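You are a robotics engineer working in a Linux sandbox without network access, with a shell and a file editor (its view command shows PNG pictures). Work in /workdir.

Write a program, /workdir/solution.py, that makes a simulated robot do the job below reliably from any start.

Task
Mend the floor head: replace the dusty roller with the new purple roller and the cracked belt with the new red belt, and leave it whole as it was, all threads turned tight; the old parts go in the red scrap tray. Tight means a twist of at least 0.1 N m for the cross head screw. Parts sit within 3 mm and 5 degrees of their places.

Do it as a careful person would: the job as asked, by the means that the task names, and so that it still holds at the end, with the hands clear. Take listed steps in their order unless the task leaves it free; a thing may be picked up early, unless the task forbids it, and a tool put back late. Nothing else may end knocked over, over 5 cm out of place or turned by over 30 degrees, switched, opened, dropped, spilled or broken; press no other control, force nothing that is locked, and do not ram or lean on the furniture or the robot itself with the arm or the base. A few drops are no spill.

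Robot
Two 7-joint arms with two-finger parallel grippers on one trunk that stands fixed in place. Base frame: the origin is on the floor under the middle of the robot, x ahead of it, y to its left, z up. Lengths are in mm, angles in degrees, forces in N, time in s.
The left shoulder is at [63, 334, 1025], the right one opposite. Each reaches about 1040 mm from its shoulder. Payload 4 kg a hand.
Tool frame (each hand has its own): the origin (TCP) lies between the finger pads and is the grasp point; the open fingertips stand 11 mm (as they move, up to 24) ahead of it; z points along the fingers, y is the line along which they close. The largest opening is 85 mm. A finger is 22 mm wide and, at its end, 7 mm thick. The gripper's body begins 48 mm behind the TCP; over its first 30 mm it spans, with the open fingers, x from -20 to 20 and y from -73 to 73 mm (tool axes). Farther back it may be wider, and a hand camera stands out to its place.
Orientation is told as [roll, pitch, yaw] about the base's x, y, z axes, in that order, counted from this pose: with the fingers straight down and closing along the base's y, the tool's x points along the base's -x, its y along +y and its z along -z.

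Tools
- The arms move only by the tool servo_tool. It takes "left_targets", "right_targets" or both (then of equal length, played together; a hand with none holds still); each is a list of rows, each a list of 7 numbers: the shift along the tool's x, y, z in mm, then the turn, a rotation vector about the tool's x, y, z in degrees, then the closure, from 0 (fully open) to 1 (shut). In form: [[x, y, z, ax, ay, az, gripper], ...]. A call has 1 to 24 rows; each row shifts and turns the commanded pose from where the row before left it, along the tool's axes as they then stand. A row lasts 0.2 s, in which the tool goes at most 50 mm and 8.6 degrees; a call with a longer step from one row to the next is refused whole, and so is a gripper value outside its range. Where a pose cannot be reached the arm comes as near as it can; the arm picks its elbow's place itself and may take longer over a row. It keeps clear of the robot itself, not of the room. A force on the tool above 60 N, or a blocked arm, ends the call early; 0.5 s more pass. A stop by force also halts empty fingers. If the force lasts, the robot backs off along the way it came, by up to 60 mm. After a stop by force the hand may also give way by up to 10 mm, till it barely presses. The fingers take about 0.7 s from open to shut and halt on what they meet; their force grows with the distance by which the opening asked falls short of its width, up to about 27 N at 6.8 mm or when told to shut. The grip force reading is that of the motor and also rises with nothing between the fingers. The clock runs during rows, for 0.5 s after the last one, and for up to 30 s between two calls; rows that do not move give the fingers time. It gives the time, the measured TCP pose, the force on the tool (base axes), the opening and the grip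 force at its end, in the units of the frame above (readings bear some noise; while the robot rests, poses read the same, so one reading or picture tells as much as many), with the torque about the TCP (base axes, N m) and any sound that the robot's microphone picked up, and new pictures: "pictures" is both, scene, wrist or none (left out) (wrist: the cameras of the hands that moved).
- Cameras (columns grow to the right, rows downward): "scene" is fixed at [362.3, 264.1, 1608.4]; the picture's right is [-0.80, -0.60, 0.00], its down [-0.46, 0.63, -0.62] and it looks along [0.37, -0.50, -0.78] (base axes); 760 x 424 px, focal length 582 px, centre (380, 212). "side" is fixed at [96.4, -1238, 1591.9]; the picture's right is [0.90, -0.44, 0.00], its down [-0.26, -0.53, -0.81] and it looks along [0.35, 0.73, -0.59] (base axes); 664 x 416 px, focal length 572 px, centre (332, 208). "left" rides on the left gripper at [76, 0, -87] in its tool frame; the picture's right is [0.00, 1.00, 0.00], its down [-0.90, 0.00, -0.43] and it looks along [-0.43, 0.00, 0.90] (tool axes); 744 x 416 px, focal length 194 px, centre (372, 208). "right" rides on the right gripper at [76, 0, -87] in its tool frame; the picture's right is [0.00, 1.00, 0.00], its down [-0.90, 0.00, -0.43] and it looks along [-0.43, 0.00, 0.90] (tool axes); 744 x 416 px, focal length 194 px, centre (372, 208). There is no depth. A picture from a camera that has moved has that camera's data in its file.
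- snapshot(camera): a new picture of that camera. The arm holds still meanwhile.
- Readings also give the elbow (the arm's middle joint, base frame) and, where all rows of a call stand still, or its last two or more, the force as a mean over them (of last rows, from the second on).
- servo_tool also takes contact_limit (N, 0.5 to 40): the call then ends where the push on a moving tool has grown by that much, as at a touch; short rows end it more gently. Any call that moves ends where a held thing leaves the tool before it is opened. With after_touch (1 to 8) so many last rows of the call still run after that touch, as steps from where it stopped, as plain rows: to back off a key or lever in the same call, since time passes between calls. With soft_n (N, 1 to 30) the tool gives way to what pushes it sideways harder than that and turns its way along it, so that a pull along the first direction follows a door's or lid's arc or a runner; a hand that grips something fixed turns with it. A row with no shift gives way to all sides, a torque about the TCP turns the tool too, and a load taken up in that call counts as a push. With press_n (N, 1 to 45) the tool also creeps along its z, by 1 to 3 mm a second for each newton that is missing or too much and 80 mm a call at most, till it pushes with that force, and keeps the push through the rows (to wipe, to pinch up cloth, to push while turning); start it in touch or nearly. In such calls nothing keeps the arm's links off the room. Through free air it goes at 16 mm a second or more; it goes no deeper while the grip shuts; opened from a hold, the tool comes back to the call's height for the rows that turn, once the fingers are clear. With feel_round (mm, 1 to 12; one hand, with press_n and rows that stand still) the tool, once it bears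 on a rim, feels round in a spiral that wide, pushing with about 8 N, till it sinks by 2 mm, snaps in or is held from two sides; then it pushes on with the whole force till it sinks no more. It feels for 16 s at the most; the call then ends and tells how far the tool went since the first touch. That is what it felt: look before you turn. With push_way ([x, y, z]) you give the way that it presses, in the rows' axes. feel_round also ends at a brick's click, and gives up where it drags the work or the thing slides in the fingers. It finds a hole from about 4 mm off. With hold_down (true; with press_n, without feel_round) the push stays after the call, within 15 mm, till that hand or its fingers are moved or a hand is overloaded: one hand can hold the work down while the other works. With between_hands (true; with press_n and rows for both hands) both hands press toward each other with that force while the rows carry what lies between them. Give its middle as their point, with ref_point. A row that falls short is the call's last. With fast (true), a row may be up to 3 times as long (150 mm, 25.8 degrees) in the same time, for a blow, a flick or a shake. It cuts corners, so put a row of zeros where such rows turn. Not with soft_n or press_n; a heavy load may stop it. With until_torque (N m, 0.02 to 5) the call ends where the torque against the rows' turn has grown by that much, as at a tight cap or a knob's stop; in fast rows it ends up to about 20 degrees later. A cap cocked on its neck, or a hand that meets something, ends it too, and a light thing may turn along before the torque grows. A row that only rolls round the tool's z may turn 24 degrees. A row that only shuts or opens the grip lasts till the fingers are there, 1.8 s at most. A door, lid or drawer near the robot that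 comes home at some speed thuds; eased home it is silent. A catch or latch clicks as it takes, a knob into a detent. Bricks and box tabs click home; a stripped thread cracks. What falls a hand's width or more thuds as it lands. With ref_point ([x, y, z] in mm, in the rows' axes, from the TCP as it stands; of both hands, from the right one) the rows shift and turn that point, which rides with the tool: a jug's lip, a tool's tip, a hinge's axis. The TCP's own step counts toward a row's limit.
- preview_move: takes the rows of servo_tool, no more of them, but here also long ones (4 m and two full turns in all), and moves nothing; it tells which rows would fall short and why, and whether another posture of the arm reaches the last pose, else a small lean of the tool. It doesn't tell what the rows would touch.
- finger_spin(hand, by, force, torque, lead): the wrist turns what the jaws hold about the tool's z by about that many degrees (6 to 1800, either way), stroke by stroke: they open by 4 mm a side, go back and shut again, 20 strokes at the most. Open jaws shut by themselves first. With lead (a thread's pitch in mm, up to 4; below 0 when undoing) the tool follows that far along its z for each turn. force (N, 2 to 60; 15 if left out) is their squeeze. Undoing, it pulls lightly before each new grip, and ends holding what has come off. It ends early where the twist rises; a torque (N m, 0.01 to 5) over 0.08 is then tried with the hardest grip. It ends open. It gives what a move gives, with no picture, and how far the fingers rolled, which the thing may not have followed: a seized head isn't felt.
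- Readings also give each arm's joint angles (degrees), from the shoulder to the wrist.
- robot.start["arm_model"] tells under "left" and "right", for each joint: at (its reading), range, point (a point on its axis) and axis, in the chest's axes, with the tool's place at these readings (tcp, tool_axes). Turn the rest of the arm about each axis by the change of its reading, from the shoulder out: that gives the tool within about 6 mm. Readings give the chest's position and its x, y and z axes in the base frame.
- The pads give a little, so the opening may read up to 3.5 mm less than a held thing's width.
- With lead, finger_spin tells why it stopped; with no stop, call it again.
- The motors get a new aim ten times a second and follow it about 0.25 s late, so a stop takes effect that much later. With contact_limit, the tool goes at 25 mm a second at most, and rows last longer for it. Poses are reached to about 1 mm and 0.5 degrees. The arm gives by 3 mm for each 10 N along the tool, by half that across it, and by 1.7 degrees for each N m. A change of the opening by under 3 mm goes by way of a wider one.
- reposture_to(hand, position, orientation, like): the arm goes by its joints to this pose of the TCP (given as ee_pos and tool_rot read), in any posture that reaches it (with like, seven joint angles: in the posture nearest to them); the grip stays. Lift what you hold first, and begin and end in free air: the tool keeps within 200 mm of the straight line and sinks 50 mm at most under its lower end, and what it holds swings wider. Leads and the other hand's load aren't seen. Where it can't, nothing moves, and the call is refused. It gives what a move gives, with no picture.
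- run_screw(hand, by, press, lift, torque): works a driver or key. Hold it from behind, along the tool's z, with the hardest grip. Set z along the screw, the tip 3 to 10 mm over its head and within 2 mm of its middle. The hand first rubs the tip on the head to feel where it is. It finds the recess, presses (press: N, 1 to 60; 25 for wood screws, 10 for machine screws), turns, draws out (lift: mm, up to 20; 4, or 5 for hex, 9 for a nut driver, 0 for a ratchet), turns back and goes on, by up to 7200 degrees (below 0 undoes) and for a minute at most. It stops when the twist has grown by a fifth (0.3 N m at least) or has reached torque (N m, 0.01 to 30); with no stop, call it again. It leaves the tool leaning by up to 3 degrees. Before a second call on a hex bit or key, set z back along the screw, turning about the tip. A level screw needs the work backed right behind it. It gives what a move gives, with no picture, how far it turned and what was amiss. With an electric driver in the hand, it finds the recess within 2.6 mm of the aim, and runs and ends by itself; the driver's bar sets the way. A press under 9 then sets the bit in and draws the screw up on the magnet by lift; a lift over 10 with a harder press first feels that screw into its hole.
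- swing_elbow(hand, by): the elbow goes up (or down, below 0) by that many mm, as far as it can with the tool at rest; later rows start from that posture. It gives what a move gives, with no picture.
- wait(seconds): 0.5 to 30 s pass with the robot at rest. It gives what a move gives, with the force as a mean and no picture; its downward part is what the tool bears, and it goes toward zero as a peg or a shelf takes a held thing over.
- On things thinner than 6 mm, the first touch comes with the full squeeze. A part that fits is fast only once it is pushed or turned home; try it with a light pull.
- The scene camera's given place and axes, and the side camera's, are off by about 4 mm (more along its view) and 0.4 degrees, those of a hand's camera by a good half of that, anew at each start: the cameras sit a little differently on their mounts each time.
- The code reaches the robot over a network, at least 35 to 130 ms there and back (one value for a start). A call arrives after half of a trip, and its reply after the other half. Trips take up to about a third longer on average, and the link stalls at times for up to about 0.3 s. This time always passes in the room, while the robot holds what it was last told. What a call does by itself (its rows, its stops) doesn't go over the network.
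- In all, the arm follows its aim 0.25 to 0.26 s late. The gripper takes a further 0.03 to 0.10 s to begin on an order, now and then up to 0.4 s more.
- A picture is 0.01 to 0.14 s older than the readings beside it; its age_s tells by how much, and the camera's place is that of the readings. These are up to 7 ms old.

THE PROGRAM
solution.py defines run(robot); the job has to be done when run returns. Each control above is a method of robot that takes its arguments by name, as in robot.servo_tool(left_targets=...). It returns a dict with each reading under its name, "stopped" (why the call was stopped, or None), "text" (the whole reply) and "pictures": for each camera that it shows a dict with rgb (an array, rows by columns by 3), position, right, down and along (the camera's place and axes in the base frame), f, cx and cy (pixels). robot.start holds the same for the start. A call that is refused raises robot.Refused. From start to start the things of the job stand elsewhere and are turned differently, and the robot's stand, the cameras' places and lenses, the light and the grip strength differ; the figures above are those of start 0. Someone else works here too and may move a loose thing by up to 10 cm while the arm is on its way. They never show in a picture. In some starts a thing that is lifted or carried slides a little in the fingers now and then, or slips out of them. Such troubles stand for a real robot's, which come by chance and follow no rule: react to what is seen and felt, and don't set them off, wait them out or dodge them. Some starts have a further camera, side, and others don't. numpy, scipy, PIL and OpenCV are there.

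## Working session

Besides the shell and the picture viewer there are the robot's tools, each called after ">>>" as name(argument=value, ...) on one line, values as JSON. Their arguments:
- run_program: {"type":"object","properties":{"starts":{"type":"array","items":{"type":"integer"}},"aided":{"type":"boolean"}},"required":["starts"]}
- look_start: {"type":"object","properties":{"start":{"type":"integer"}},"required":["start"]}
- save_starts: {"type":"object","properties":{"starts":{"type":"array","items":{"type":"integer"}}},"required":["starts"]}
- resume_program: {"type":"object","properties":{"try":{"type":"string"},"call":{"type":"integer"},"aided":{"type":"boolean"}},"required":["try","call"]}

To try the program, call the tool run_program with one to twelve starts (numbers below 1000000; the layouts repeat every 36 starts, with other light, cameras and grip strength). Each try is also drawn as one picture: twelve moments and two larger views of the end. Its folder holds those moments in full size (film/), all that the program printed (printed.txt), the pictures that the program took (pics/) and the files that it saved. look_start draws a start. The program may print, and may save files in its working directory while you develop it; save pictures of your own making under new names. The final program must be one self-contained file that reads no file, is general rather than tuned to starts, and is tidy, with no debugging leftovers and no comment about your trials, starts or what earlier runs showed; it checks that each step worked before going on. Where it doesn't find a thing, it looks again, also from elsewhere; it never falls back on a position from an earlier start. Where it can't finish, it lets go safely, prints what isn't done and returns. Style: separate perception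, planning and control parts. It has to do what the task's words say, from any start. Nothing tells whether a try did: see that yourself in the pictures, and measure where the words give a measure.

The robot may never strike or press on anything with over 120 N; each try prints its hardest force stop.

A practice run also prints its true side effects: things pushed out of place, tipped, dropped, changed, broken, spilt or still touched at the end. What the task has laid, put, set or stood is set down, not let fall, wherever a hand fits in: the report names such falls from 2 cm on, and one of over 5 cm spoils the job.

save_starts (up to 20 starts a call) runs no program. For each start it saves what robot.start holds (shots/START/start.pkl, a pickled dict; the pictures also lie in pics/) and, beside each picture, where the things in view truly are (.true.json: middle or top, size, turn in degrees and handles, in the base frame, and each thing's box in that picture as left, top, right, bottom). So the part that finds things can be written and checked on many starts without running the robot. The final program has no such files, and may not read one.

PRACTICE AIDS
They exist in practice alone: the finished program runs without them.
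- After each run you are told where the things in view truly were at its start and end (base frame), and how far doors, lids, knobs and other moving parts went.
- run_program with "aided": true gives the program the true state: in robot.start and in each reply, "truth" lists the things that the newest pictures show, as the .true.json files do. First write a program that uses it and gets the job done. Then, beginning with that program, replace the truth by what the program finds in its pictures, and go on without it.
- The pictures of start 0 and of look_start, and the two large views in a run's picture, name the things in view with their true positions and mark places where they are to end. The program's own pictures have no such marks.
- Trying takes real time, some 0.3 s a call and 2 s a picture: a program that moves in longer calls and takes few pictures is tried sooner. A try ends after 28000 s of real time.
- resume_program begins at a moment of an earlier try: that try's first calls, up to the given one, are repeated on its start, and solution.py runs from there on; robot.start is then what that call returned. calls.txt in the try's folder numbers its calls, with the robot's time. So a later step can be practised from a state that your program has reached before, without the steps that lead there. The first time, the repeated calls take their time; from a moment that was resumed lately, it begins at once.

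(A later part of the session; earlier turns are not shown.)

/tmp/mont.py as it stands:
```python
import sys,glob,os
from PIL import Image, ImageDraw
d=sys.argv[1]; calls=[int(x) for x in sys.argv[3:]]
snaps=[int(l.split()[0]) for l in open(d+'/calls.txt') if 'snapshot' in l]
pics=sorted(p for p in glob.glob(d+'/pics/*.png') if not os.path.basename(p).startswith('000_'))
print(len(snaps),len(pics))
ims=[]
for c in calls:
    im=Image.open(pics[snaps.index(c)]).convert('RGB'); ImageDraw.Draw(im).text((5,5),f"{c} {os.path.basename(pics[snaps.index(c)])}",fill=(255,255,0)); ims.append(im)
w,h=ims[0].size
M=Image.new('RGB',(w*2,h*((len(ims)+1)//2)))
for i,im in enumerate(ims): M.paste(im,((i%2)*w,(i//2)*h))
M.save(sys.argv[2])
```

View /workdir/runs/104_start428/film.png

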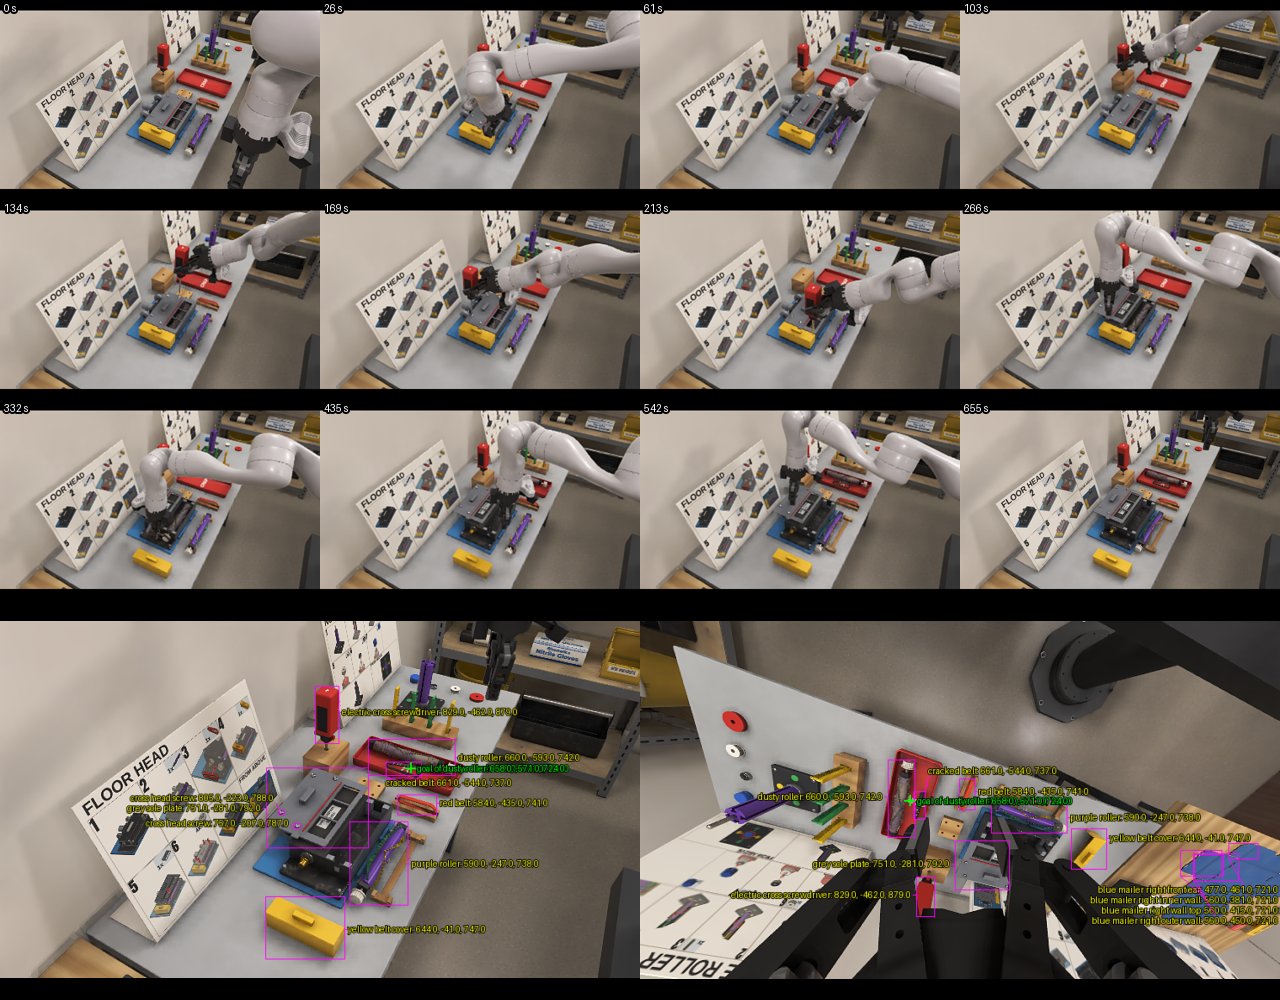

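```bash
cd /workdir; cat src/d_planning.py
```

```text
# ======================================================================================
# Planning
# ======================================================================================

# tool is the tool's pose in the thing's frame; cost ranks grasps that are equally clear.
# cant is the angle by which the pads meet the thing askew, and by which they then set it straight.
Grasp = namedtuple("Grasp", "tool opening width cost cant", defaults=[0])

SHOULDERS = {"left": np.array([60.0, 330.0, 1025.0]), "right": np.array([60.0, -330.0, 1025.0])}
WRIST = np.array([0.0, 0.0, -309.5])
ARM_LENGTH = 728.0
CELL = 3.0
MAP_CORNER = np.array([-190.0, -420.0])
MAP_CELLS = (145, 300)
CLUTTER_HEIGHT = 22.0
PLATE_HOLD = 29.5
ROLLER_HOLD = 9.0
# A roller is laid down so that it cannot roll towards the table's edge.
ROLLER_PARKING_YAWS = (-180, -160, -140, 0, 20, 40, 140, 160)
BELT_HOLD = (10, -9.5)
BELT_WORKSPACE = box((-68, 68), (101, 145), (-60, 0))


def overreach(side, tool):
    return max(norm(apply(tool, WRIST) - SHOULDERS[side]) - ARM_LENGTH, 0.0)


def eased(side, tool):
    """A tool pose, leant towards the shoulder if the arm is too short for it."""
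    axis = np.cross(SHOULDERS[side] - apply(tool, WRIST), tool[:3, 2])
    angle = 1.1 * np.degrees(overreach(side, tool) / norm(WRIST))
    return shift(*place(tool)) @ turn(*axis * angle / norm(axis)) @ attitude(tool)


def raised(side, tool, level):
    """A tool pose, brought up to a level if it is lower."""
    return eased(side, shift(z=level - tool[2, 3]) @ tool) if tool[2, 3] < level else tool


def skin(boxes, spacing=14.0):
    """Points all over the faces of boxes."""
    points = []
    for solid in boxes:
        axes = [np.linspace(-1, 1, 2 + int(2 * half / spacing)) for half in solid.half]
        grid = np.stack(np.meshgrid(*axes), -1).reshape(-1, 3)
        points.append(apply(solid.pose, grid[np.abs(grid).max(1) == 1] * solid.half))
    return np.concatenate(points)


def distance(points, solid):
    """The least distance of points from a box; below zero inside it."""
    beyond = np.abs(apply(inv(solid.pose), points)) - solid.half
    return (norm(np.maximum(beyond, 0), axis=1) + np.minimum(beyond.max(1), 0)).min()


@functools.cache
def hand_sweep(opening):
    return np.concatenate([skin(hand_boxes(opening)) - (0, 0, back) for back in (0, 30, 60)])


def approach(tool, opening):
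    """Points of the hand on its way to a grasp."""
    return apply(tool, hand_sweep(opening))


class Bench:
    """What is known of the work place: the head, the things about it and the bare table."""

    def __init__(self, head):
        self.head = head
        self.table = head[2, 3] - HEAD_HEIGHT
        self.fixtures = moved(HEAD.solids, head)
        self.things = {}
        self.fallen = set()
        self.failed_grasps = []
        self.room = np.zeros(MAP_CELLS)
        self.depth = 155.0

    def note(self, kind, pose):
        self.things[kind.name] = kind, pose
        if kind is BELT:
            self.depth = max(self.depth, (inv(self.head) @ pose)[0, 3] + BELT.solids[0].half[0])

    def forget(self, kind):
        del self.things[kind.name]
        self.fallen.discard(kind.name)

    def note_fall(self, kind, pose):
        self.note(kind, shift(z=self.table - pose[2, 3]) @ pose)
        self.fallen.add(kind.name)

    def pose(self, kind):
        return self.things.get(kind.name, (kind, None))[1]

    def map_table(self, views, middle, radius):
        """Note which cells of the table round a point are bare, and how far each is from the nearest that is not."""
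        cells = np.moveaxis(np.indices(MAP_CELLS), 0, -1) * CELL + MAP_CORNER
        points = apply(self.head, np.dstack([cells, np.full(MAP_CELLS, -HEAD_HEIGHT)]))
        near, before = norm((points - middle)[..., :2], axis=2) < radius, self.room > 0
        bare = np.where(near, bare_table(views, points, self.fixtures, before), before)
        bare[0] = False
        self.room = CELL * (ndimage.distance_transform_edt(bare) - ndimage.distance_transform_edt(~bare))

    def room_at(self, points):
        cells = (apply(inv(self.head), points)[..., :2] - MAP_CORNER) / CELL
        return ndimage.map_coordinates(self.room, np.moveaxis(cells, -1, 0), order=1)

    def solids(self, without=None):
        return self.fixtures + [solid for kind, pose in self.things.values() if kind is not without
                                for solid in moved(kind.solids, pose)]

    def screens(self, kind):
        """What may hide a thing; a fallen one may lie in the open head."""
        if kind.name in self.fallen:
            return moved(OPEN_HEAD_WALLS, self.head)
        return self.solids(kind)

    def beside_head(self):
        """The things that lie where others are laid aside."""
        return [kind for kind, pose in self.things.values() if (inv(self.head) @ pose)[1, 3] > 150]

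    def in_channel(self, roller):
        """Whether a roller lies so deep in the head that no fingers fit beside it."""
        x, y, z = apply(inv(self.head @ ROLLER_SEAT) @ roller, ROLLER_MIDDLE) - ROLLER_MIDDLE
        return abs(x) < 12 and abs(y) < 30 and z < 16

    def in_tray(self, kind):
        spine = corners(kind.solids[0]) * (kind.solids[0].half > 20)
        return np.all(np.abs(apply(inv(self.pose(TRAY)) @ self.pose(kind), spine)) < (125, 45, 35))

    def backdrop(self):
        """The space behind the head and behind any place of the new belt, where leaflets lean, is kept out of."""
        return box((0, 200), (-900, 900), (0, 330), self.head @ shift(self.depth, 0, -HEAD_HEIGHT) @ turn(y=14))

    def clearance(self, points, without=None):
        return min(distance(points, solid) for solid in self.solids(without) + [self.backdrop()])

    def route(self, side, start, goal, body):
        """Poses that lead up, across and down to a goal, no higher than the things on the way call for."""
        points, routes = skin(body, 25), []
        for height, detour in itertools.product(range(60, 340, 20), (False, True)):
            stops = [raised(side, end, self.table + height) for end in (start, goal)]
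            if detour:
                _, y, z = (place(stops[0]) + place(stops[1])) / 2
                stops[1:1] = [shift(self.head[0, 3] - 70, y, z) @ attitude(end) for end in stops]
            tools = stops[:1] + [tool for a, b in zip(stops, stops[1:]) for tool in steps(a, b, 20, 10)]
            swept = np.concatenate([apply(tool, points) for tool in tools])
            gaps = [distance(swept, solid) for solid in self.solids() + [self.backdrop()]]
            gaps = np.array([*gaps, swept[:, 2].min() - self.table - CLUTTER_HEIGHT])
            risk = np.maximum(12 - gaps, 0).sum() + 3 * np.maximum(5 - gaps, 0).sum()
            risk += 12 * max(overreach(side, tool) for tool in tools)
            routes.append((risk + height / 40 + detour / 4, stops + [goal]))
            if not risk:
                break
        return min(routes, key=lambda route: route[0])[1]

    def vantage(self, point, body):
        """A clear pose of the right hand from which its camera looks down on a point."""
        points, (ahead, across, _) = skin(body, 25), point - SHOULDERS["right"]
        bearing = np.degrees(np.arctan2(across, ahead))
        for back, height in itertools.product(range(30, 300, 50), (230, 280, 330, 380)):
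            tool = (shift(*point[:2], self.table + height) @ turn(z=bearing) @ shift(x=-back) @ turn(y=-back / 10)
                    @ turn(z=max(20 - bearing, 15)) @ DOWN @ shift(*-CAMERA_ON_HAND))
            if not overreach("right", tool) and self.clearance(apply(tool, points)) > 20:
                break
        return tool

    def allows(self, tool, opening):
        """Whether the right hand can be at a pose without overreaching or sinking into the table."""
        lowest = min(corners(solid)[:, 2].min() for solid in moved(hand_boxes(opening), tool))
        return not overreach("right", tool) and tool[2, 2] < -0.2 and lowest > self.table - 10

    def ranked(self, kind, pose, grasps):
        """The grasps in reach of the right hand, the clearest and cheapest first."""
        def worth(grasp):
            tool = pose @ grasp.tool
            points = approach(tool, grasp.opening)
            gap = self.clearance(points, kind)
            room = self.room_at(points[points[:, 2] < self.table + CLUTTER_HEIGHT]).min(initial=4)
            repeats = sum(np.exp(-np.hypot(*apart(tool, failed @ turn(z=flip))) / 25)
                          for failed in self.failed_grasps for flip in (0, 180))
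            freedom = min(gap, 8) / 2 + 2 * min(gap - 2, 0) + np.clip(min(room, 4 * room), -12, 4)
            return freedom - grasp.cost - 5 * repeats

        possible = (grasp for grasp in grasps if self.allows(pose @ grasp.tool, grasp.opening))
        return sorted(possible, key=worth, reverse=True)

    def meetings(self, tools, giver):
        """Those tool poses that keep a taking hand clear of the giving one and of the bench, the clearest first."""
        def gap(tool):
            points = apply(tool, skin(hand_boxes(28)[8:]))
            return min(self.clearance(points), *(distance(points, solid) for solid in giver))

        return sorted((tool for tool in tools if gap(tool) > 5), key=gap, reverse=True)

    def parking(self, kind, grip):
        """Poses on the bare table beside the head where the right hand can leave a thing, the best first."""
        def footprint(solid):
            return skin([Box(solid.pose, solid.half * (np.abs(solid.pose[2, :3]) < 0.7))], 10)

        solids = self.solids(kind) + moved([BELT_WORKSPACE], self.head)
        taken = cKDTree(np.concatenate([footprint(solid) for solid in solids])[:, :2])
        x, y = np.mgrid[-170:131:10, 180:421:10].reshape(2, -1)
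        spots, places = apply(self.head, np.c_[x, y, np.full(len(x), -HEAD_HEIGHT)]), []
        liking = -np.abs(x + 40) / 10 - y / 10
        for yaw in ROLLER_PARKING_YAWS if kind is ROLLER else range(-180, 180, 15):
            pose = turn(z=heading(self.head) + yaw) @ rest_for(kind, grip)
            points = spots[:, None] + footprint(moved(kind.solids, pose)[0])
            room = np.minimum(self.room_at(points), 145 - apply(inv(self.head), points)[..., 0]).min(1)
            for i in np.flatnonzero(room > 3):
                gap = taken.query(points[i, :, :2], distance_upper_bound=60)[0].min()
                if gap > 14:
                    worth = min(room[i], 20) + min(gap, 50) - abs(yaw) / 15 + liking[i]
                    places.append((worth, shift(*spots[i]) @ pose))
        places.sort(key=lambda entry: -entry[0])
        hand, tried = apply(inv(grip), skin(hand_boxes(50))), []
        for _, pose in places:
            fresh = all(np.abs((pose - other) * [50, 50, 50, 1]).max() > 15 for other in tried)
            leaving, fetching = shift(20, 20, 100) @ pose @ inv(grip), shift(*apply(pose, (0, 0, 100))) @ DOWN
            if fresh and not overreach("right", leaving) and not overreach("right", fetching):
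                tried.append(pose)
                if self.clearance(apply(pose, hand), kind) > 8 and self.allows(pose @ inv(grip), 50):
                    yield pose

    def tray_places(self, kind, grip, aside, now):
        """Poses of a held thing lengthwise in the tray, some way aside from its middle; the lesser turn first."""
        tray, rest = self.pose(TRAY), rest_for(kind, grip)
        spot = tray @ turn(z=0 if tray[0, 0] > 0 else 180) @ shift(0, aside, 4)
        centred = shift(x=-(rest @ kind.solids[0].pose)[0, 3]) @ rest
        return sorted((spot @ turn(z=yaw) @ centred for yaw in (0, 180)), key=lambda pose: apart(pose, now)[1])

    def plate_would_bar_belt(self):
        """Whether the sole plate, once it is moved back, stands in the way of the best grasps of the new belt."""
        pose, plate = self.pose(BELT), moved(PLATE.solids, self.head @ PLATE_REST)[0]
        return any(distance(approach(pose @ grasp.tool, grasp.opening), plate) < 12
                   for grasp in self.ranked(BELT, pose, belt_grasps(pose))[:3])


def rest_for(kind, grip):
    """The way of lying that leaves the hand most upright, but for the cover: the one nearest to standing."""
    if kind is COVER:
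        return next((rest for rest in COVER_TILTS if (rest @ inv(grip))[2, 2] < -0.22), COVER_TILTS[-1])
    return min(kind.rests, key=lambda rest: (rest @ inv(grip))[2, 2] + rest[2, 3] / 100)


def in_place(offset):
    """Whether a part that sits at an offset from its place is near enough."""
    gap, angle = apart(offset, np.eye(4))
    return gap < 2.4 and angle < 4


def canted(angle):
    """The move of the tool that leans it sideways about its fingertips."""
    return shift(z=FINGERTIP - 4) @ turn(x=angle) @ shift(z=4 - FINGERTIP)


def pitched(angle, yaw):
    """A tool pose that leans by an angle, with the lower corners of its fingertips level with the origin."""
    return shift(z=11 * abs(np.sin(np.radians(angle)))) @ turn(y=angle) @ turn(z=yaw) @ DOWN @ shift(z=-FINGERTIP)


def belt_grasps(pose):
    """On the faces of a belt that stands. One that lies flat is taken across its loop, or by one run of it."""
    grasps = []
    for pitch, yaw in itertools.product((0, -5, 5, -10, 10, -20, 20, -30, 30), (180, 0)):
        fingers = pitched(pitch, yaw)
        if abs(pose[2, 1]) < 0.7:
            upright = turn(x=0 if pose[2, 2] > 0 else 180)
            for (x, z), cant in itertools.product((BELT_HOLD, (-15, -9), (-22, 5), (0, 2), (20, 0)), (0, -12, 12)):
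                cost = abs(pitch) / 10 + abs(cant) / 8 + 3 * (yaw == 0 or (x, z) != BELT_HOLD)
                grasps.append(Grasp(upright @ shift(x, 0, z) @ fingers @ canted(cant), 20, BELT_WIDTH, cost, cant))
            continue
        level = turn(x=-90 * np.sign(pose[2, 1]))
        for (x, width, play), cant in itertools.product(((-28, 31, 11), (36, 19, 11), (42, 18, 7)), (0, -9, 9)):
            tool = level @ shift(x, 0, abs(cant) / 5 - 7) @ fingers @ canted(cant)
            cost = abs(pitch) / 12 + abs(cant) * width / 150 + (play < 10)
            grasps.append(Grasp(tool, width + play, width, cost, cant))
        for x, side, lean in itertools.product((-19, -5, 10, 24), (-1, 1), (-11, -8, -4, 0, 10, 20)):
            run = level @ shift(x, side * (11.2 - 0.105 * x), abs(lean) / 5 - 7) @ turn(z=-6 * side)
            cant = lean * side * (1 if yaw == 0 else -1)
            opening, cost = 10 - x / 10 + abs(lean) / 10, 1.3 + x / 15 + abs(pitch) / 12 + abs(lean) / 8
            grasps.append(Grasp(run @ fingers @ canted(cant), opening, BELT_THICKNESS, cost, cant))
    return grasps


def fit_for_pulleys(grip):
    """Whether a belt is held so that the fingers pass between the pulleys."""
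    x, _, z = apply(inv(grip), (0, 0, FINGERTIP))
    return grip[2, 2] < -0.92 and abs(x - BELT_HOLD[0]) < 5 and -14 < z < 0


def belt_end_holds(end):
    """Tool poses on the faces of the belt's small end (1) or big end (-1), slanted to leave its upper run free."""
    return [shift(35 if end > 0 else -30) @ turn(y=130 * end) @ turn(z=yaw) @ DOWN @ shift(z=-FINGERTIP)
            for yaw in (0, 180)]


def unrolled(pose):
    """A roller's pose without its roll, and how far its square end blocks are from level."""
    roll = np.degrees(np.arctan2(-pose[2, 0], pose[2, 2]))
    return pose @ turn(y=-roll), (roll + 45) % 90 - 45


def roller_grasps(pose):
    """Best round the roller's middle, leaning with its end blocks as far as the table allows."""
    level, roll = unrolled(pose)
    square, grasps = np.clip(roll, -17, 17), []
    for y, lean, pitch, yaw in itertools.product((0, -45, 45), (square, -17, -8, 0, 8, 17), (0, -25, 25), (90, 270)):
        tool = (inv(pose) @ level @ shift(y=ROLLER_HOLD + y) @ turn(y=lean) @ turn(x=pitch) @ turn(z=yaw) @ DOWN
                @ shift(z=-18.5))
        cost = abs(lean - square) / 2 + abs(pitch) / 2 + abs(y) / 4 + yaw / 90 + 6 * (not fit_for_slots(inv(tool)))
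        grasps.append(Grasp(tool, 50, ROLLER_WIDTH, cost))
    return grasps


def fit_for_slots(grip):
    """Whether a roller is held square, near its middle and with its end blocks level."""
    return abs(unrolled(DOWN @ grip)[1]) < 10 and abs(grip[2, 1]) < 0.25 and abs(inv(grip)[1, 3] - ROLLER_HOLD) < 30


def plate_grasps(_):
    """Across the handle, so deep that the fingertips feel the plate."""
    return [Grasp(shift(z=PLATE_HOLD - 2) @ turn(z=90) @ DOWN @ canted(cant), 32, 16, cant, cant)
            for cant in (0, 1.5, 3)]


def cover_grasps(pose):
    """Across the handle. A cover that has fallen over is taken by the handle's ends, or else by an end wall."""
    if pose[2, 2] > 0.8:
        return [Grasp(shift(z=3.5) @ pitched(pitch, yaw) @ canted(cant), 28, 12, cost + abs(cant) + abs(pitch), cant)
                for yaw, cost in ((180, 0), (0, 6)) for cant in (0, -12, 12) for pitch in (0, -15, 15, -28, 28)]

    def fingers(slant):
        return turn(x=slant) @ turn(z=-90 * np.sign(slant)) @ DOWN @ shift(z=-FINGERTIP)

    return ([Grasp(shift(z=16.8) @ fingers(slant) @ shift(z=7), 52, 38, abs(slant) / 20)
             for slant in (-75, -65, -55, 55, 65, 75)]
            + [Grasp(shift(x, -13, -28) @ fingers(slant) @ shift(z=4), 18, 2.5, 10 + abs(slant) / 15)
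               for x in (-66.5, 66.5) for slant in (90, 120, 145, -145)])


def driver_grasps(_):
    return [Grasp(turn(y=-55) @ DOWN @ shift(z=-6), 70, 42, 0)]
```

```bash
cd /workdir; python /tmp/mont.py runs/104_start428 /tmp/m428.png 227 239 241 243 245 334; cat src/b_shapes.py; cat src/x_dev.py; cat mk.py; cat final.py
```

```text
71 71
# ======================================================================================
# Shapes of the things, each in its own frame
# ======================================================================================

Box = namedtuple("Box", "pose half")
Patch = namedtuple("Patch", "colour parts")
# colour gives a thing away, shape is its coloured patches, screens are its parts that may hide them,
# solids stand for it in clearance checks and rests are the poses in which it can lie on a level.
Kind = namedtuple("Kind", "name colour shape screens solids rests")


def box(x, y, z, frame=np.eye(4)):
    low, high = np.sort([x, y, z]).T
    return Box(frame @ shift(*(low + high) / 2), (high - low) / 2)


def moved(boxes, pose):
    return [Box(pose @ solid.pose, solid.half) for solid in boxes]


def corners(solid):
    return apply(solid.pose, np.array(list(itertools.product((-1, 1), repeat=3))) * solid.half)


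def rounded(half_x, half_y, radius, z):
    """The corners of an upright prism with rounded edges."""
    angles = np.radians(np.arange(7.5, 360, 15))
    ring = np.c_[np.cos(angles), np.sin(angles)]
    ring = np.sign(ring) * [half_x - radius, half_y - radius] + radius * ring
    return np.array([[*point, height] for height in z for point in ring])


FULL_OPENING = 85.0
FINGERTIP = 24.0
CAMERA_ON_HAND = np.array([76.0, 0.0, -87.0])


def hand_boxes(opening):
    """The hand in its tool frame; the fingers come first."""
    half, back = opening / 2, 13 * (opening / FULL_OPENING) ** 3
    knuckle = np.array([half + 20, -16 - back])
    link = np.array([62, -65]) - knuckle
    boxes = []
    for side in (turn(), turn(z=180)):
        boxes += [box((-11, 11), (half, half + 7), (18 - back, FINGERTIP - back), side),
                  box((-11, 11), (half, half + 13), (-12 - back, 18 - back), side),
                  box((-19, 19), (half, half + 23), (-50, -12 - back), side),
                  box((-15, 15), (0, norm(link)), (-22, 4),
                      side @ shift(0, *knuckle) @ turn(x=np.degrees(np.arctan2(link[1], link[0]))))]
    return boxes + [box((-18, 18), (-45, 45), (-90, -54)), box((-37, 37), (-45, 45), (-90, -65)),
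                    box((-45, 45), (-45, 45), (-330, -90)),
                    box((-62, -40), (-18, 18), (-120, -85)), box((45, 100), (-25, 25), (-125, -85)),
                    box((35, 80), (-45, 45), (-175, -125))]


def belt_segments():
    """The belt round its two pulleys: the small one is at +x, and y runs along their axes."""
    sections = []
    for middle, radius, angles in ((-28.3, 15.7, np.linspace(84, 276, 9)), (35.3, 9.0, np.linspace(-84, 84, 6))):
        sections += [[[middle + r * np.cos(angle), y, r * np.sin(angle)]
                      for r in (radius - BELT_THICKNESS, radius) for y in (-BELT_WIDTH / 2, BELT_WIDTH / 2)]
                     for angle in np.radians(angles)]
    return [np.array(a + b) for a, b in zip(sections, sections[1:] + sections[:1])]


def bristle_tufts(row):
    """The tufts of one of the roller's three V-shaped rows: white, yellow, green."""
    along = np.arange(-78.0, 79, 6)
    angles = np.radians(58.5 + 120 * row - 1.5 * np.abs(along))
    return np.c_[15.5 * np.sin(angles), along, 15.5 * np.cos(angles)]


# The head's frame lies in the middle of the housing's top; its y points to the belt, its x to the wheels.
HEAD_HEIGHT = 60.0
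PLATE_SEAT = shift(30.5, -3, 0)
PLATE_REST = shift(66, -18, 6) @ PLATE_SEAT @ turn(y=-1)
COVER_SEAT = shift(0, 124.6, 0)
ROLLER_SEAT = shift(-38, 2.2, -20)
# A roller whose pulley end has not found its slot and lies on top of it.
ROLLER_PERCH = ROLLER_SEAT @ shift(y=-92) @ turn(x=8) @ shift(y=92)
BELT_SEAT = shift(-9.5, 119, -20)
SCREW_HEADS = np.array([[8.0, -86, 8], [56, -72, 8], [56, 63, 8], [8, 80, 8]])
DRIVER_TIP = np.array([0.0, 0.0, -136.0])
BIT_POINT = 1.4
DRIVER_BAR = np.array([0.0, 0.0, -34.0])
ROLLER_MIDDLE = np.array([0.0, 13.0, 0.0])
ROLLER_WIDTH = 37.0
BELT_WIDTH = 9.0
BELT_THICKNESS = 3.1
COVER_HANDLE = box((-19, 19), (-4.5, 6.5), (0, 13.8))
COVER_TILTS = [shift(z=40), shift(z=18) @ turn(x=-90), shift(z=21) @ turn(x=90)]
WHEELS = [box((-22, 22), (-7, 7), (-9, 9), shift(90, y, -16) @ turn(y=angle))
          for y in (-60, 60) for angle in (0, 45, 90, 135)]
OPEN_HEAD_WALLS = [box((-14, 68), (-100, 101), (-60, -1)), box((-68, -62), (-100, 101), (-60, -1))]

PLATE = Kind(
    "sole plate", "red",
    [Patch("red", [corners(box((-42.4, -39.5), (-78.4, 90.6), (5.1, 7)))])],
    [box((-8.5, 8.5), (-23.5, 23.5), (0, 17.5))],
    [box((-99, 38), (-97, 113), (-6, 9)), box((-8, 8), (-23, 23), (0, 17))],
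    [shift(z=HEAD_HEIGHT)])
COVER = Kind(
    "belt cover", "yellow",
    [Patch("yellowish", [corners(solid) for solid in (
        COVER_HANDLE, box((-67.7, 67.7), (-20.3, 18.1), (0, 2.5)), box((-67.7, 67.7), (15.6, 18.1), (-40, 2.5)),
        box((-67.7, -65.2), (-21.3, 18.1), (-40, 2.5)), box((65.2, 67.7), (-21.3, 18.1), (-40, 2.5)))])],
    [],
    [box((-68, 68), (-23, 18), (-40, 3)), COVER_HANDLE],
    [shift(z=40), shift(z=HEAD_HEIGHT)])
HEAD = Kind(
    "floor head", "yellow",
    [Patch("yellowish", [apply(COVER_SEAT, corners(solid))
                         for solid in (box((-67.7, 67.7), (-20.3, 18.1), (-42.4, 2.5)), COVER_HANDLE)]),
     Patch("red", [apply(PLATE_SEAT, part) for part in PLATE.shape[0].parts])],
    [box((-69, 69), (-101, 104), (-50, 1)), box((-9, 9), (90, 113), (0, 8)), box((-69, 69), (95, 104), (0, 5)),
     *moved(PLATE.screens, PLATE_SEAT)],
    [box((-68, 68), (-100, 101), (-60, 0)), box((-56, 50), (101, 126), (-60, -6)),
     box((68, 98), (-53, 53), (-40, -5)), box((68, 140), (-20, 20), (-45, -5)),
     box((-77, 122), (-111, 150), (-75, -51)), *WHEELS],
    [shift(z=HEAD_HEIGHT)])
ROLLER = Kind(
    "new roller", "purple",
    [Patch("purple", [apply(turn(x=90), rounded(12, 12, 12, (-84.6, 84.6)))])],
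    [],
    [box((-17, 17), (-97, 123), (-17, 17))],
    [shift(z=20) @ turn(z=90)])
BELT = Kind(
    "new belt", "red",
    [Patch("red", belt_segments())],
    [],
    [box((-44, 44), (-4.5, 4.5), (-14, 14))],
    [shift(z=4.5) @ turn(x=90), shift(z=12.4) @ turn(y=6.3), shift(z=21)])
DRIVER = Kind(
    "screwdriver", "red",
    [Patch("red", [np.vstack([rounded(20, 20.3, 5.4, (-20, 81)), rounded(17, 17.3, 2, (-23, 84))])])],
    [],
    [box((-21, 21), (-21, 21), (-48, 84)), box((-3, 3), (-3, 3), (-136, -48))],
    [shift(z=142)])
DRIVER_STAND = box((-35, 35), (-50, 50), (-142, -72))
# The old parts have no telling colour; they show as what has changed since an earlier picture.
OLD_ROLLER = ROLLER._replace(name="dusty roller", colour="changed",
                             shape=[Patch("changed", [apply(turn(x=90), rounded(14, 14, 14, (-123, 97)))])])
OLD_BELT = BELT._replace(name="cracked belt", colour="changed", shape=[Patch("changed", belt_segments())])
TRAY = Kind(
    "scrap tray", "red",
    [Patch("red", [np.vstack([rounded(127.5, 55, 8, (24,)), rounded(124.5, 52, 8, (0,))])])],
    [],
    [box((-128, 128), (-55, 55), (0, 24))],
    [shift()])



# ---------------- dev only
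import pickle as _pk, time as _tm, traceback as _tb, base64 as _b64, zlib as _zl
np.set_printoptions(precision=1, suppress=True, linewidth=200)
_D=dict(n=0,views=[],truth=None,job=None)
def note(*a):
    with open('log.txt','a') as f: print(*a,file=f)
_ask=Link.ask
def _ask2(self,control,**k):
    try: r=_ask(self,control,**k)
    except Setback as e: note('REFUSED',control,e); raise
    _D['n']+=1
    if control=='snapshot':
        _D['truth']=r.get('truth'); _D['pic']=r['pictures'][k['camera']]
    elif control=='preview_move':
        if 'every row is in reach' not in r['text']: note(_D['n'],'preview',r['text'][:260].replace('\n',' '),len(list(k.values())[0]))
    else:
        s='left' if 'left_targets' in k else 'right'
        ex=[l for l in r['text'].split('\n') if not l.startswith(('left_','right_','chest','t:','right joints allow','stops so','left joints allow'))]
        ex=' / '.join(ex).replace('stopped in row','row').replace(' (right hand)','').replace("the force on the tool changed by as much as was asked; the commanded pose now lies on the row's line, as far along as the tool got",'touch')[:200]
        f=lambda v:','.join('%g'%x for x in v)
        note(_D['n'],s[0],len(k.get(s+'_targets',[])),''.join(o[0] for o in k if 'targets' not in o),f(r[s+'_ee_pos']),' ',f(r[s+'_tool_rot']),'F',f(r[s+'_contact_force']),'M',f(r[s+'_moment']),'w',r[s+'_gripper_width'],ex,'J',','.join('%d'%x for x in r[s+'_joint angles']))
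    return r
Link.ask=_ask2
_look=Handler.look
def _look2(self,hand,at=None):
    v=_look(self,hand,at); p=dict(_D['pic']); i=len(_D['views']); _D['views'].append(0)
    cv2.imwrite('v%03d.png'%i,p.pop('rgb')[...,::-1])
    with open('views.pkl','ab') as f: _pk.dump(dict(pic=p,side=hand.side,mount=hand.mount_fix,base=hand.base_fix,blockers=[tuple(b) for b in v.blockers],truth=_D['truth'],right=self.right.pose,left=self.left.pose,grip=self.right.load.grip if self.right.load else None,head=self.bench.head if self.bench else None),f)
    note(_D['n'],'VIEW',i,hand.side); return v
Handler.look=_look2
_NAMES={'sole plate':'grey sole plate','belt cover':'yellow belt cover','new roller':'purple roller','new belt':'red belt','screwdriver':'electric cross screwdriver','scrap tray':'scrap','dusty roller':'dusty roller','cracked belt':'cracked'}
def _tru(kind):
    return ' ; '.join(' '.join(str(t[k]).replace('.0,',',').replace('.0]',']') for k in ('centre','yaw','tilt','pivot','axis') if t.get(k) is not None) for t in _D['truth'] or [] if t['name'].startswith(_NAMES[kind.name]))
_REF={'sole plate':(-30.5,8,6),'belt cover':(0,-2.5,-13),'new roller':(0,13,0),'dusty roller':(0,13,0),'screwdriver':(0,0,-136)}
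def _ps(kind,P): return '%s %s'%(apply(P,_REF.get(kind.name,(0,0,0))),rotvec(P))
_spot=Handler.spot
def _spot2(self,kind,views):
    r=_spot(self,kind,views); note('SPOT',kind.name,_ps(kind,self.bench.pose(kind)) if r else None,'| T',_tru(kind)); return r
Handler.spot=_spot2
_fit=in_fingers
def in_fingers(*a,**k):
    r=_fit(*a,**k); _D['fit']=r; return r
_gauge=Handler.gauge
def _gauge2(self,h,*a):
    g=h.load.grip; K=h.load.kind
    try: return _gauge(self,h,*a)
    finally:
        d=inv(g)@h.load.grip; note('GAUGE',K.name,_ps(K,h.load_pose),'d',place(d),rotvec(d),'%.2f %d'%_D['fit'][1:],'| T',_tru(K))
Handler.gauge=_gauge2
_gd=Job.gauge_driver
def _gd2(self):
    _gd(self); P=self.right.load_pose; note('TIP',apply(inv(self.bench.head)@P,DRIVER_TIP)+[685,-268,780],rotvec(P),'| T',_tru(DRIVER).split(';')[-1])
Job.gauge_driver=_gd2
_KINDS={k.name:k for k in list(globals().values()) if isinstance(k,Kind)}
def _state(job):
    S={k:v for k,v in vars(job).items() if k not in('link','left','right','bench','earlier_views')}
    H={h.side:dict(vars(h),link=None,load=h.load and (h.load.kind.name,*h.load[1:])) for h in (job.left,job.right)}
    B=job.bench and dict(vars(job.bench),things={n:p for n,(k,p) in job.bench.things.items()},fixtures=[tuple(b) for b in job.bench.fixtures])
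    return dict(S=S,H=H,B=B,n=_D['n'])
def _restore(job,st):
    vars(job).update(st['S']); _D['n']=st['n']
    for h in (job.left,job.right):
        d=st['H'][h.side]; vars(h).update(d,link=job.link,load=d['load'] and Load(_KINDS[d['load'][0]],*d['load'][1:]))
    B=st['B']; job.bench=Bench(B['head']); vars(job.bench).update(B,things={n:(_KINDS[n],p) for n,p in B['things'].items()},fixtures=[Box(*b) for b in B['fixtures']])
_D['out']=[]
def _sb(self,m): Exception.__init__(self,m); note('SETBACK',m); _D['out'].append('%d:%s'%(_D.get('step',-1),m[4:34]))
Setback.__init__=_sb
def run(robot):
    job=Job(robot); t0=_tm.time(); out=_D['out']
    _FIRST,_LAST,hook=0,_END,_HOOK
    if robot.start['t']>0:
        _,_FIRST,_LAST,hook,st=min(_STATES,key=lambda s:abs(s[0]-robot.start['t'])); _restore(job,_pk.loads(_zl.decompress(_b64.b64decode(st))))
    S=job.steps()
    if hook: S=globals()[hook](job,S) or []
    i=_FIRST
    for i,(name,step) in list(enumerate(S))[_FIRST:_LAST]:
        _pk.dump(_state(job),open('state%d.pkl'%i,'wb')); note('STEP',i,name,'call',_D['n'],'t',job.link.reply['t'],'real %.0f'%(_tm.time()-t0))
        _D['step']=i
        try: bad=job.attempt(step,_TRIES)
        except Exception: note('CRASH',_tb.format_exc()); print(out,_tb.format_exc()[-100:]); return
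        if bad: print('FAILED',out[-2:]); return
    _pk.dump(_state(job),open('state%d.pkl'%(i+1),'wb')); note('END real %.0f'%(_tm.time()-t0)); print('ok',len(out))
import sys,base64,pickle,glob,re,zlib,os
from dv import src
# mk.py last[:hook] tries [run:first:last[:hook]]...
a=(sys.argv[1]+':').split(':'); tries=int(sys.argv[2]); S=[]
for x in sys.argv[3:]:
    r,first,last,hook=(x+':').split(':')[:4]; d=glob.glob(f'runs/{r}')[0] if glob.glob(f'runs/{r}') else glob.glob(f'runs/{r}*')[0]; b=open(f'{d}/state{first}.pkl','rb').read(); n=pickle.loads(b)['n']
    t=float([l for l in open(d+'/calls.txt') if l.split()[0]==str(n)][0].split()[1])
    S.append((t,int(first),int(last),hook,base64.b64encode(zlib.compress(b)).decode())); print('resume',d[5:],'call',n,'t',t)
open('solution.py','w').write(src(*'abcdefx')+(open('h.py').read() if os.path.exists('h.py') else '')+f'\n_STATES={S!r}\n_END={a[0]};_HOOK={a[1]!r};_TRIES={tries}\n')
compile(open('solution.py').read(),'s','exec')
import re
from dv import src
s=''.join(l for l in src(*'abcdef').splitlines(True) if not re.match(r'\s*note\(',l))
open('solution.py','w').write(s.rstrip('\n')+'\n'); compile(s,'s','exec')
```

View /tmp/m428.png

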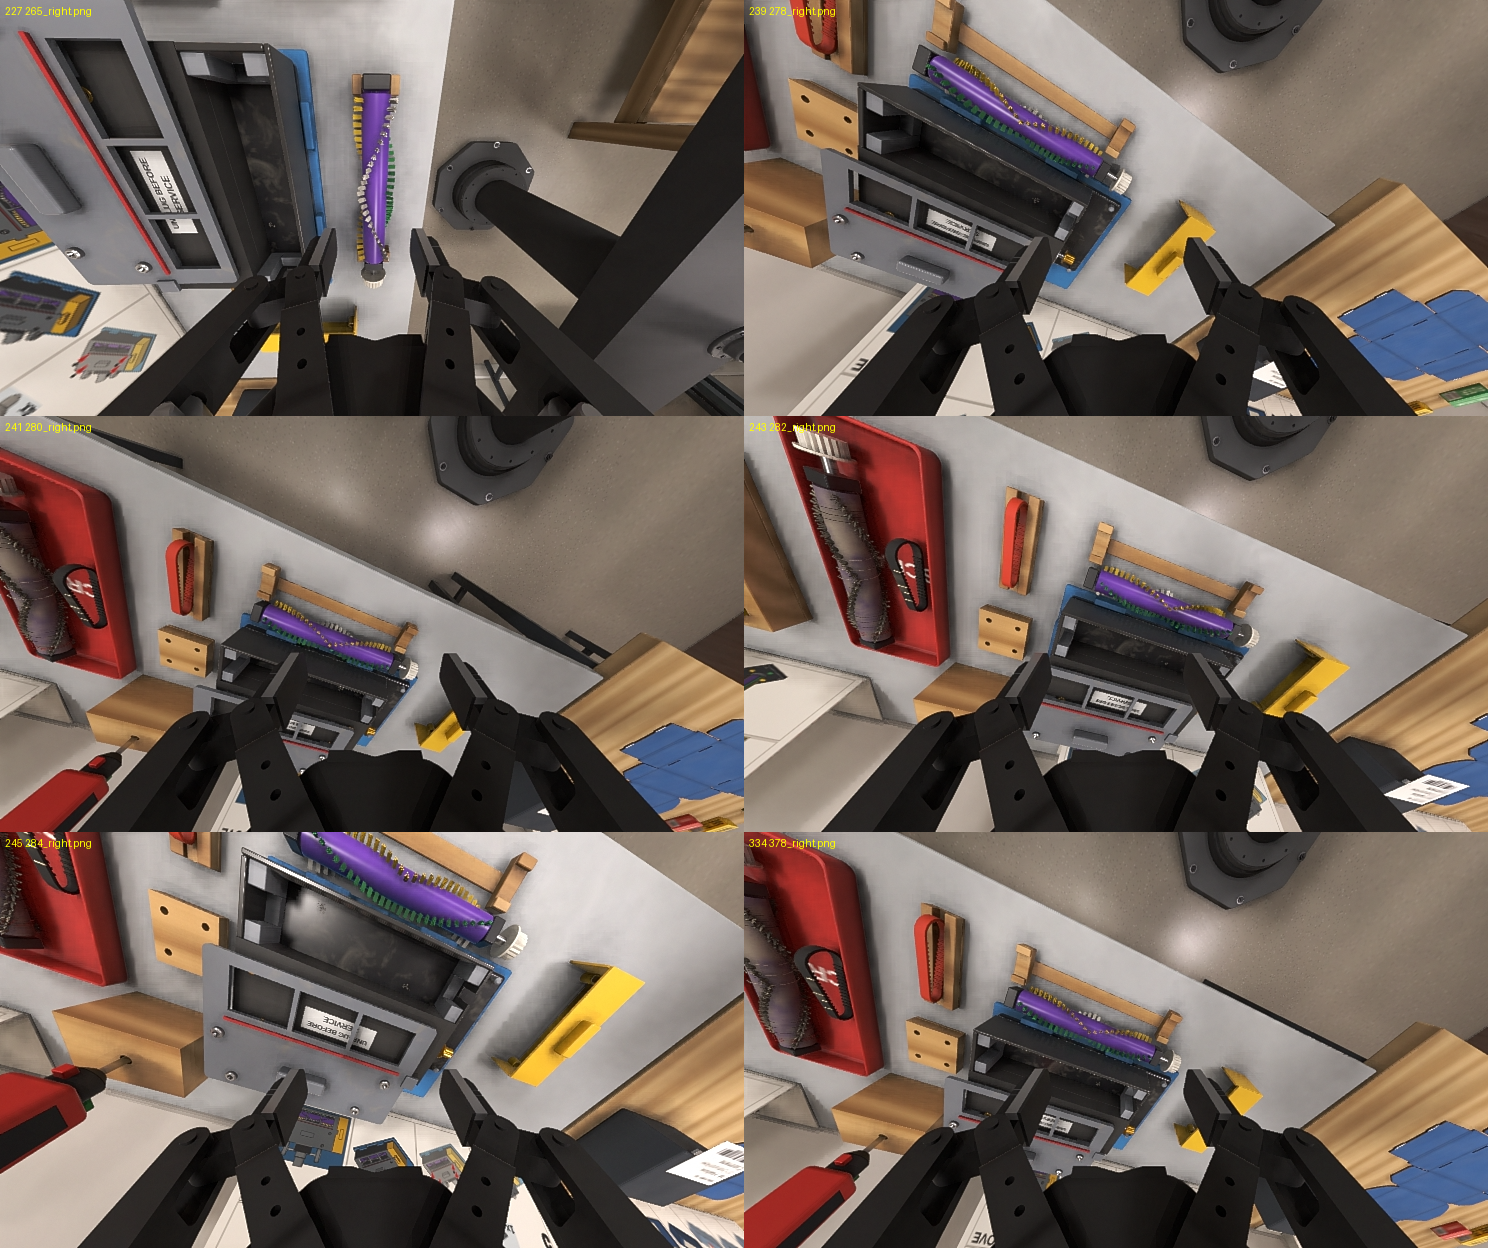

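```bash
cd /workdir; sed -n 760,900p src/f_job.py
```

```text
            hand.home_in(*(tool for tool in tools[1:] if tool[2, 3] < hand.pose[2, 3] + 2), pace=3, touch=3)
            hand.press(8, 10, soft_n=1)
            note("put", place(inv(target) @ hand.load_pose))
            heights.append(hand.load_pose[2, 3] - target[2, 3])
        if heights[-1] > 6:
            hand.shove(z=tools[0][2, 3] - hand.pose[2, 3], pace=4)
            raise Setback(f"the {kind.name} did not go down into its place")
        self.let_go(hand)
        self.press_home(kind, seat, spots)
        if not in_place(self.off_seat(kind, seat)):
            raise Setback(f"the {kind.name} is not in its place")
        self.bench.note(kind, target)

    def put_on_cover(self):
        self.fetch_cover(30)
        self.travel(self.right, self.right.holding_at(self.bench.head @ COVER_SEAT @ shift(0, 3.5, 60)))
        way_down = (3.5, 55), (3.5, 48), (3.5, 18), (0, 15), (0, 12), (0, -2)
        self.settle(COVER_SEAT, way_down, ((-50, 0, 2.5), (50, 0, 2.5)))

    def put_on_plate(self):
        self.carry_plate(PLATE_SEAT)
        self.settle(PLATE_SEAT, ((0, PLATE_LIFT), (0, 9), (0, 7), (0, -2)), ((0, -50, 5), (0, 50, 5)))

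    def steps(self):
        return [
            ("find the floor head", self.size_up),
            ("make room behind it", self.make_room),
            ("undo the screws", lambda: self.turn_screws(inward=False)),
            ("take off the sole plate", self.take_off_plate),
            ("take off the belt cover", self.take_off_cover),
            ("scrap the cracked belt", self.scrap_belt),
            ("scrap the dusty roller", self.scrap_roller),
            ("fit the new roller", self.fit_roller),
            ("fit the new belt", self.fit_belt),
            ("put the belt cover back", self.put_on_cover),
            ("put the sole plate back", self.put_on_plate),
            ("tighten the screws", lambda: self.turn_screws(inward=True)),
            ("put the screwdriver back", self.return_driver),
            ("take the hands clear", lambda: self.withdraw(self.right))]

    # ---- setbacks

    def lay_aside(self):
        """Put down what the right hand holds, so that it can be gripped afresh."""
        self.return_driver()
        if self.right.holds(PLATE, COVER, ROLLER, BELT):
            self.park()

    def attempt(self, step, attempts=ATTEMPTS):
        """Try a step till it works; if it never does, return the last setback."""
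        trouble = None
        for count in range(attempts):
            try:
                if count:
                    self.recover()
                if count % 3 == 2:
                    self.lay_aside()
                step()
                return None
            except Setback as setback:
                trouble = setback
        return trouble

    def put_away(self):
        """Bring what the hands hold to its stand or to a free place on the table."""
        if self.left.holds(BELT) and not self.right.load:
            self.take_belt_back()
        self.return_driver()
        if self.right.load:
            self.park()

    def clear_hands(self):
        """Set down on the spot what is still held, and take the hands clear."""
        for hand in (self.left, self.right):
            if hand.load:
                self.set_down_here(hand)
            self.withdraw(hand)

    def leave_off(self):
        if self.bench:
            self.attempt(self.put_away, attempts=2)
            self.attempt(self.clear_hands, attempts=2)


def run(robot):
    job = Job(robot)
    steps_left = job.steps()
    while steps_left:
        trouble = job.attempt(steps_left[0][1])
        if trouble:
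            job.leave_off()
            print(f"Stopped because {trouble}. Not done: {'; '.join(name for name, _ in steps_left)}.")
            return
        steps_left.pop(0)
    print("The floor head is mended.")
```

```bash
cd /workdir; cp solution.py /tmp/solution_104.py; ls; cat dv.py; cat h.py 2>/dev/null | head -120; python mk.py 1 7
```

```text
chk.py
dv.py
ed.py
final.py
h.py
ho.sh
ik.py
last.sh
lg.sh
lib0.py
mk.py
mont.py
pics
rect.py
runs
sb.sh
scr.py
shots
sm.sh
solution.py
src
start0
t1.py
t10.py
t11.py
t12.py
t13.py
t14.py
t15.py
t2.py
t20.py
t21.py
t22.py
t23.py
t24.py
t25.py
t3.py
t4.py
t5.py
t6.py
t7.py
t8.py
t9.py
truth_tab.py
x.py
import pickle, numpy as np, cv2
from PIL import Image
def loadv(s,run='031'): return pickle.load(open(f'/workdir/runs/{run}_start{s}/views.pkl','rb'))
def save(ims,cols,sc=1,name='m'):
    ims=[cv2.resize(i,None,fx=sc,fy=sc,interpolation=cv2.INTER_CUBIC if sc>1 else cv2.INTER_AREA) if sc!=1 else i for i in ims]
    w=max(i.shape[1] for i in ims);h=max(i.shape[0] for i in ims)
    W=Image.new('RGB',(w*cols,h*((len(ims)+cols-1)//cols)))
    for i,im in enumerate(ims): W.paste(Image.fromarray(im),(w*(i%cols),h*(i//cols)))
    W.save('/workdir/pics/'+name+'.png')
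import glob
def src(*letters):
    return ''.join(open(glob.glob('/workdir/src/%s_*.py'%l)[0]).read() for l in letters)
class FH:
    def __init__(s): s.mount_fix=np.eye(4); s.base_fix=np.eye(4); s.pose=np.eye(4)
def mkviews(G,s,run='031'):
    V=loadv(s,run); H={'left':FH(),'right':FH()}; out={}
    for k,v in V.items():
        bl=[G['Box'](b.pose,b.half+2) for side,(T,w) in v['hands'].items() for b in G['moved'](G['hand_boxes'](w)[:(10 if side==v['side'] else None)],T)]
        out[k]=G['View'](v['pic'],H[v['side']],bl); out[k].raw=v['pic']['rgb']; out[k].truth=v['truth']; out[k].tool=v['hands'][v['side']][0]
    return out
def tru(V,n):
    for v in V.values():
        for t in v.truth:
            if t['name']==n: return t
def overlay(G,v,shape,pose,blockers=(),sc=3,pad=25,crop=True):
    im=cv2.resize(v.raw,None,fx=sc,fy=sc,interpolation=cv2.INTER_CUBIC); allp=[]
    for p in shape:
        P,N=G['outline'](v,p.parts,pose,blockers)
        if not len(P): continue
        uv=v.project(G['apply'](pose,P)); e=G['edge_offsets'](v,p.colour,uv,N,3); allp.append(uv)
        for q,ee in zip(uv,e): cv2.circle(im,tuple(np.int32(np.round(((q+.5)*sc-.5)))),1 if sc>=3 else 0,(0,255,0) if abs(ee)<.6 else (0,255,255) if abs(ee)<1.2 else (255,255,255) if ee==ee else (0,0,255),-1)
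    if not crop or not allp: return im if not crop else im[:10,:10]
    a=np.concatenate(allp); lo=np.maximum(a.min(0)-pad,0).astype(int)*sc; hi=(a.max(0)+pad).astype(int)*sc
    return im[lo[1]:hi[1],lo[0]:hi[0]]
np.set_printoptions(precision=2,suppress=True,linewidth=170)
def calib(G,s):
    V=mkviews(G,s); t=tru(V,'grey sole plate')['centre']; H={}
    for pre in ('','l_'): H[pre]=G['fit']([v for k,v in V.items() if k[:-1] in (pre+'s',pre+'c')],G['HEAD'],G['shift'](t[0],t[1]-5,780),[20,20,20,0,0,5],calibrate=True).pose
    return V,H
import json
def oldview(G,run,name,hand,w):
    d=json.load(open(f'/workdir/runs/{run}_start26/{name}.json')); d['rgb']=np.array(Image.open(f'/workdir/runs/{run}_start26/{name}.png').convert('RGB'))
    t=G['turn']; T=G['shift'](*d['tcp'])@t(z=d['rot'][2])@t(y=d['rot'][1])@t(x=d['rot'][0])@G['DOWN']
    v=G['View'](d,hand,[G['Box'](b.pose,b.half+2) for b in G['moved'](G['hand_boxes'](w)[:10],T)]); v.raw=d['rgb']; v.truth=d['truth']; v.tool=T; return v
def runviews(G,run):
    d=glob.glob(f'/workdir/runs/{run}*')[0] if not glob.glob(f'/workdir/runs/{run}') else f'/workdir/runs/{run}'; f=open(d+'/views.pkl','rb'); out=[]
    while True:
        try: r=pickle.load(f)
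        except EOFError: return out
        h=FH(); h.mount_fix=r['mount']; h.base_fix=r['base']; p=dict(r['pic'],rgb=cv2.imread(d+'/v%03d.png'%len(out))[...,::-1].copy())
        v=G['View'](p,h,[G['Box'](*b) for b in r['blockers']]); v.raw=p['rgb']; v.truth=r['truth']; v.r=r; v.tool=r['right']; out.append(v)
def wire(G,v,boxes,sc=2):
    im=cv2.resize(v.raw,None,fx=sc,fy=sc,interpolation=cv2.INTER_CUBIC)
    for b in boxes:
        uv=np.int32((v.project(G['corners'](b))+.5)*sc)
        for i in range(8):
            for k in (1,2,4):
                if not i&k: cv2.line(im,tuple(map(int,uv[i])),tuple(map(int,uv[i|k])),(0,255,0),1)
    return im
def bench(G,run,k):
    B=pickle.load(open(f'/workdir/runs/{run}/state{k}.pkl','rb'))['B']; K={k.name:k for k in list(G.values()) if isinstance(k,G['Kind'])}
    b=G['Bench'](B['head']); vars(b).update(B,things={n:(K[n],p) for n,p in B['things'].items()},fixtures=[G['Box'](*x) for x in B['fixtures']]); return b
def plan(G,b,extra=()):
    im=cv2.resize(np.uint8(np.dstack([np.where(b.room>0,220,90)]*3)),None,fx=3,fy=3,interpolation=cv2.INTER_NEAREST)
    for s,c in [(s,(0,0,255)) for s in b.solids()]+[(s,(255,0,0)) for s in extra]:
        p=(G['apply'](np.linalg.inv(b.head),G['corners'](s))[:,:2]-G['MAP_CORNER'])[:,::-1]; cv2.polylines(im,[cv2.convexHull(np.int32(p))],True,c,1)
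    return im

def fresh(job,S):
    for h in (job.left,job.right): h.aim=h.pose; h.closure=1-min(h.width,85)/85
    if job.driver_home is not None: job.bench.fixtures=moved(HEAD.solids,job.bench.head)+moved([DRIVER_STAND],job.driver_home)
    return S
def fcover(job,S):
    fresh(job,S); job.bench.fallen.add(COVER.name); return S

def sinks(job,S):
    for o in ((0,0),(1,0),(0,-1),(-1,0),(0,1),(0,0),(-2,0),(-1,1),(-1,-1),(0,0),(-1,0),(0,0)):
        note('OFFSET',o,job.sink_driver(*o)); job.right.shove(z=job.driver_home[2,3]+85-job.right.load_pose[2,3],pace=8)
    job.return_driver()

def nudgeit(job,S):
    fresh(job,S); job.bench.note(BELT,job.bench.head@BELT_SEAT); job.nudge_belt_home()

def sinks2(job,S):
    for o in ((0,0),(0,0),(1.5,0),(0,-1.5),(-1.5,0),(0,1.5),(0,0)):
        note('OFFSET',o,job.sink_driver(*o)); job.right.shove(z=job.driver_home[2,3]+85-job.right.load_pose[2,3],pace=8)
    job.return_driver()

def unfit(job,S):
    f=Job.roller_sits_right; c=itertools.count(1)
    Job.roller_sits_right=lambda s: f(s) and next(c)!=2
    return S

def leaning(job,S):
    global roller_grasps
    f=roller_grasps; c=itertools.count()
    roller_grasps=lambda pose: f(pose) if next(c) else [g for g in f(pose) if (pose@g.tool)[0,2]>0.25]
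    return S

def pitch28(job,S):
    global cover_grasps
    f=cover_grasps
    cover_grasps=lambda pose: [g for g in f(pose) if (pose@g.tool)[0,2]>0.4]
    return S

def pitch15(job,S):
    global cover_grasps
    f=cover_grasps
    cover_grasps=lambda pose: [g for g in f(pose) if (pose@g.tool)[0,2]>0.2 and (pose@g.tool)[1,2]>0.15]
    return S
```

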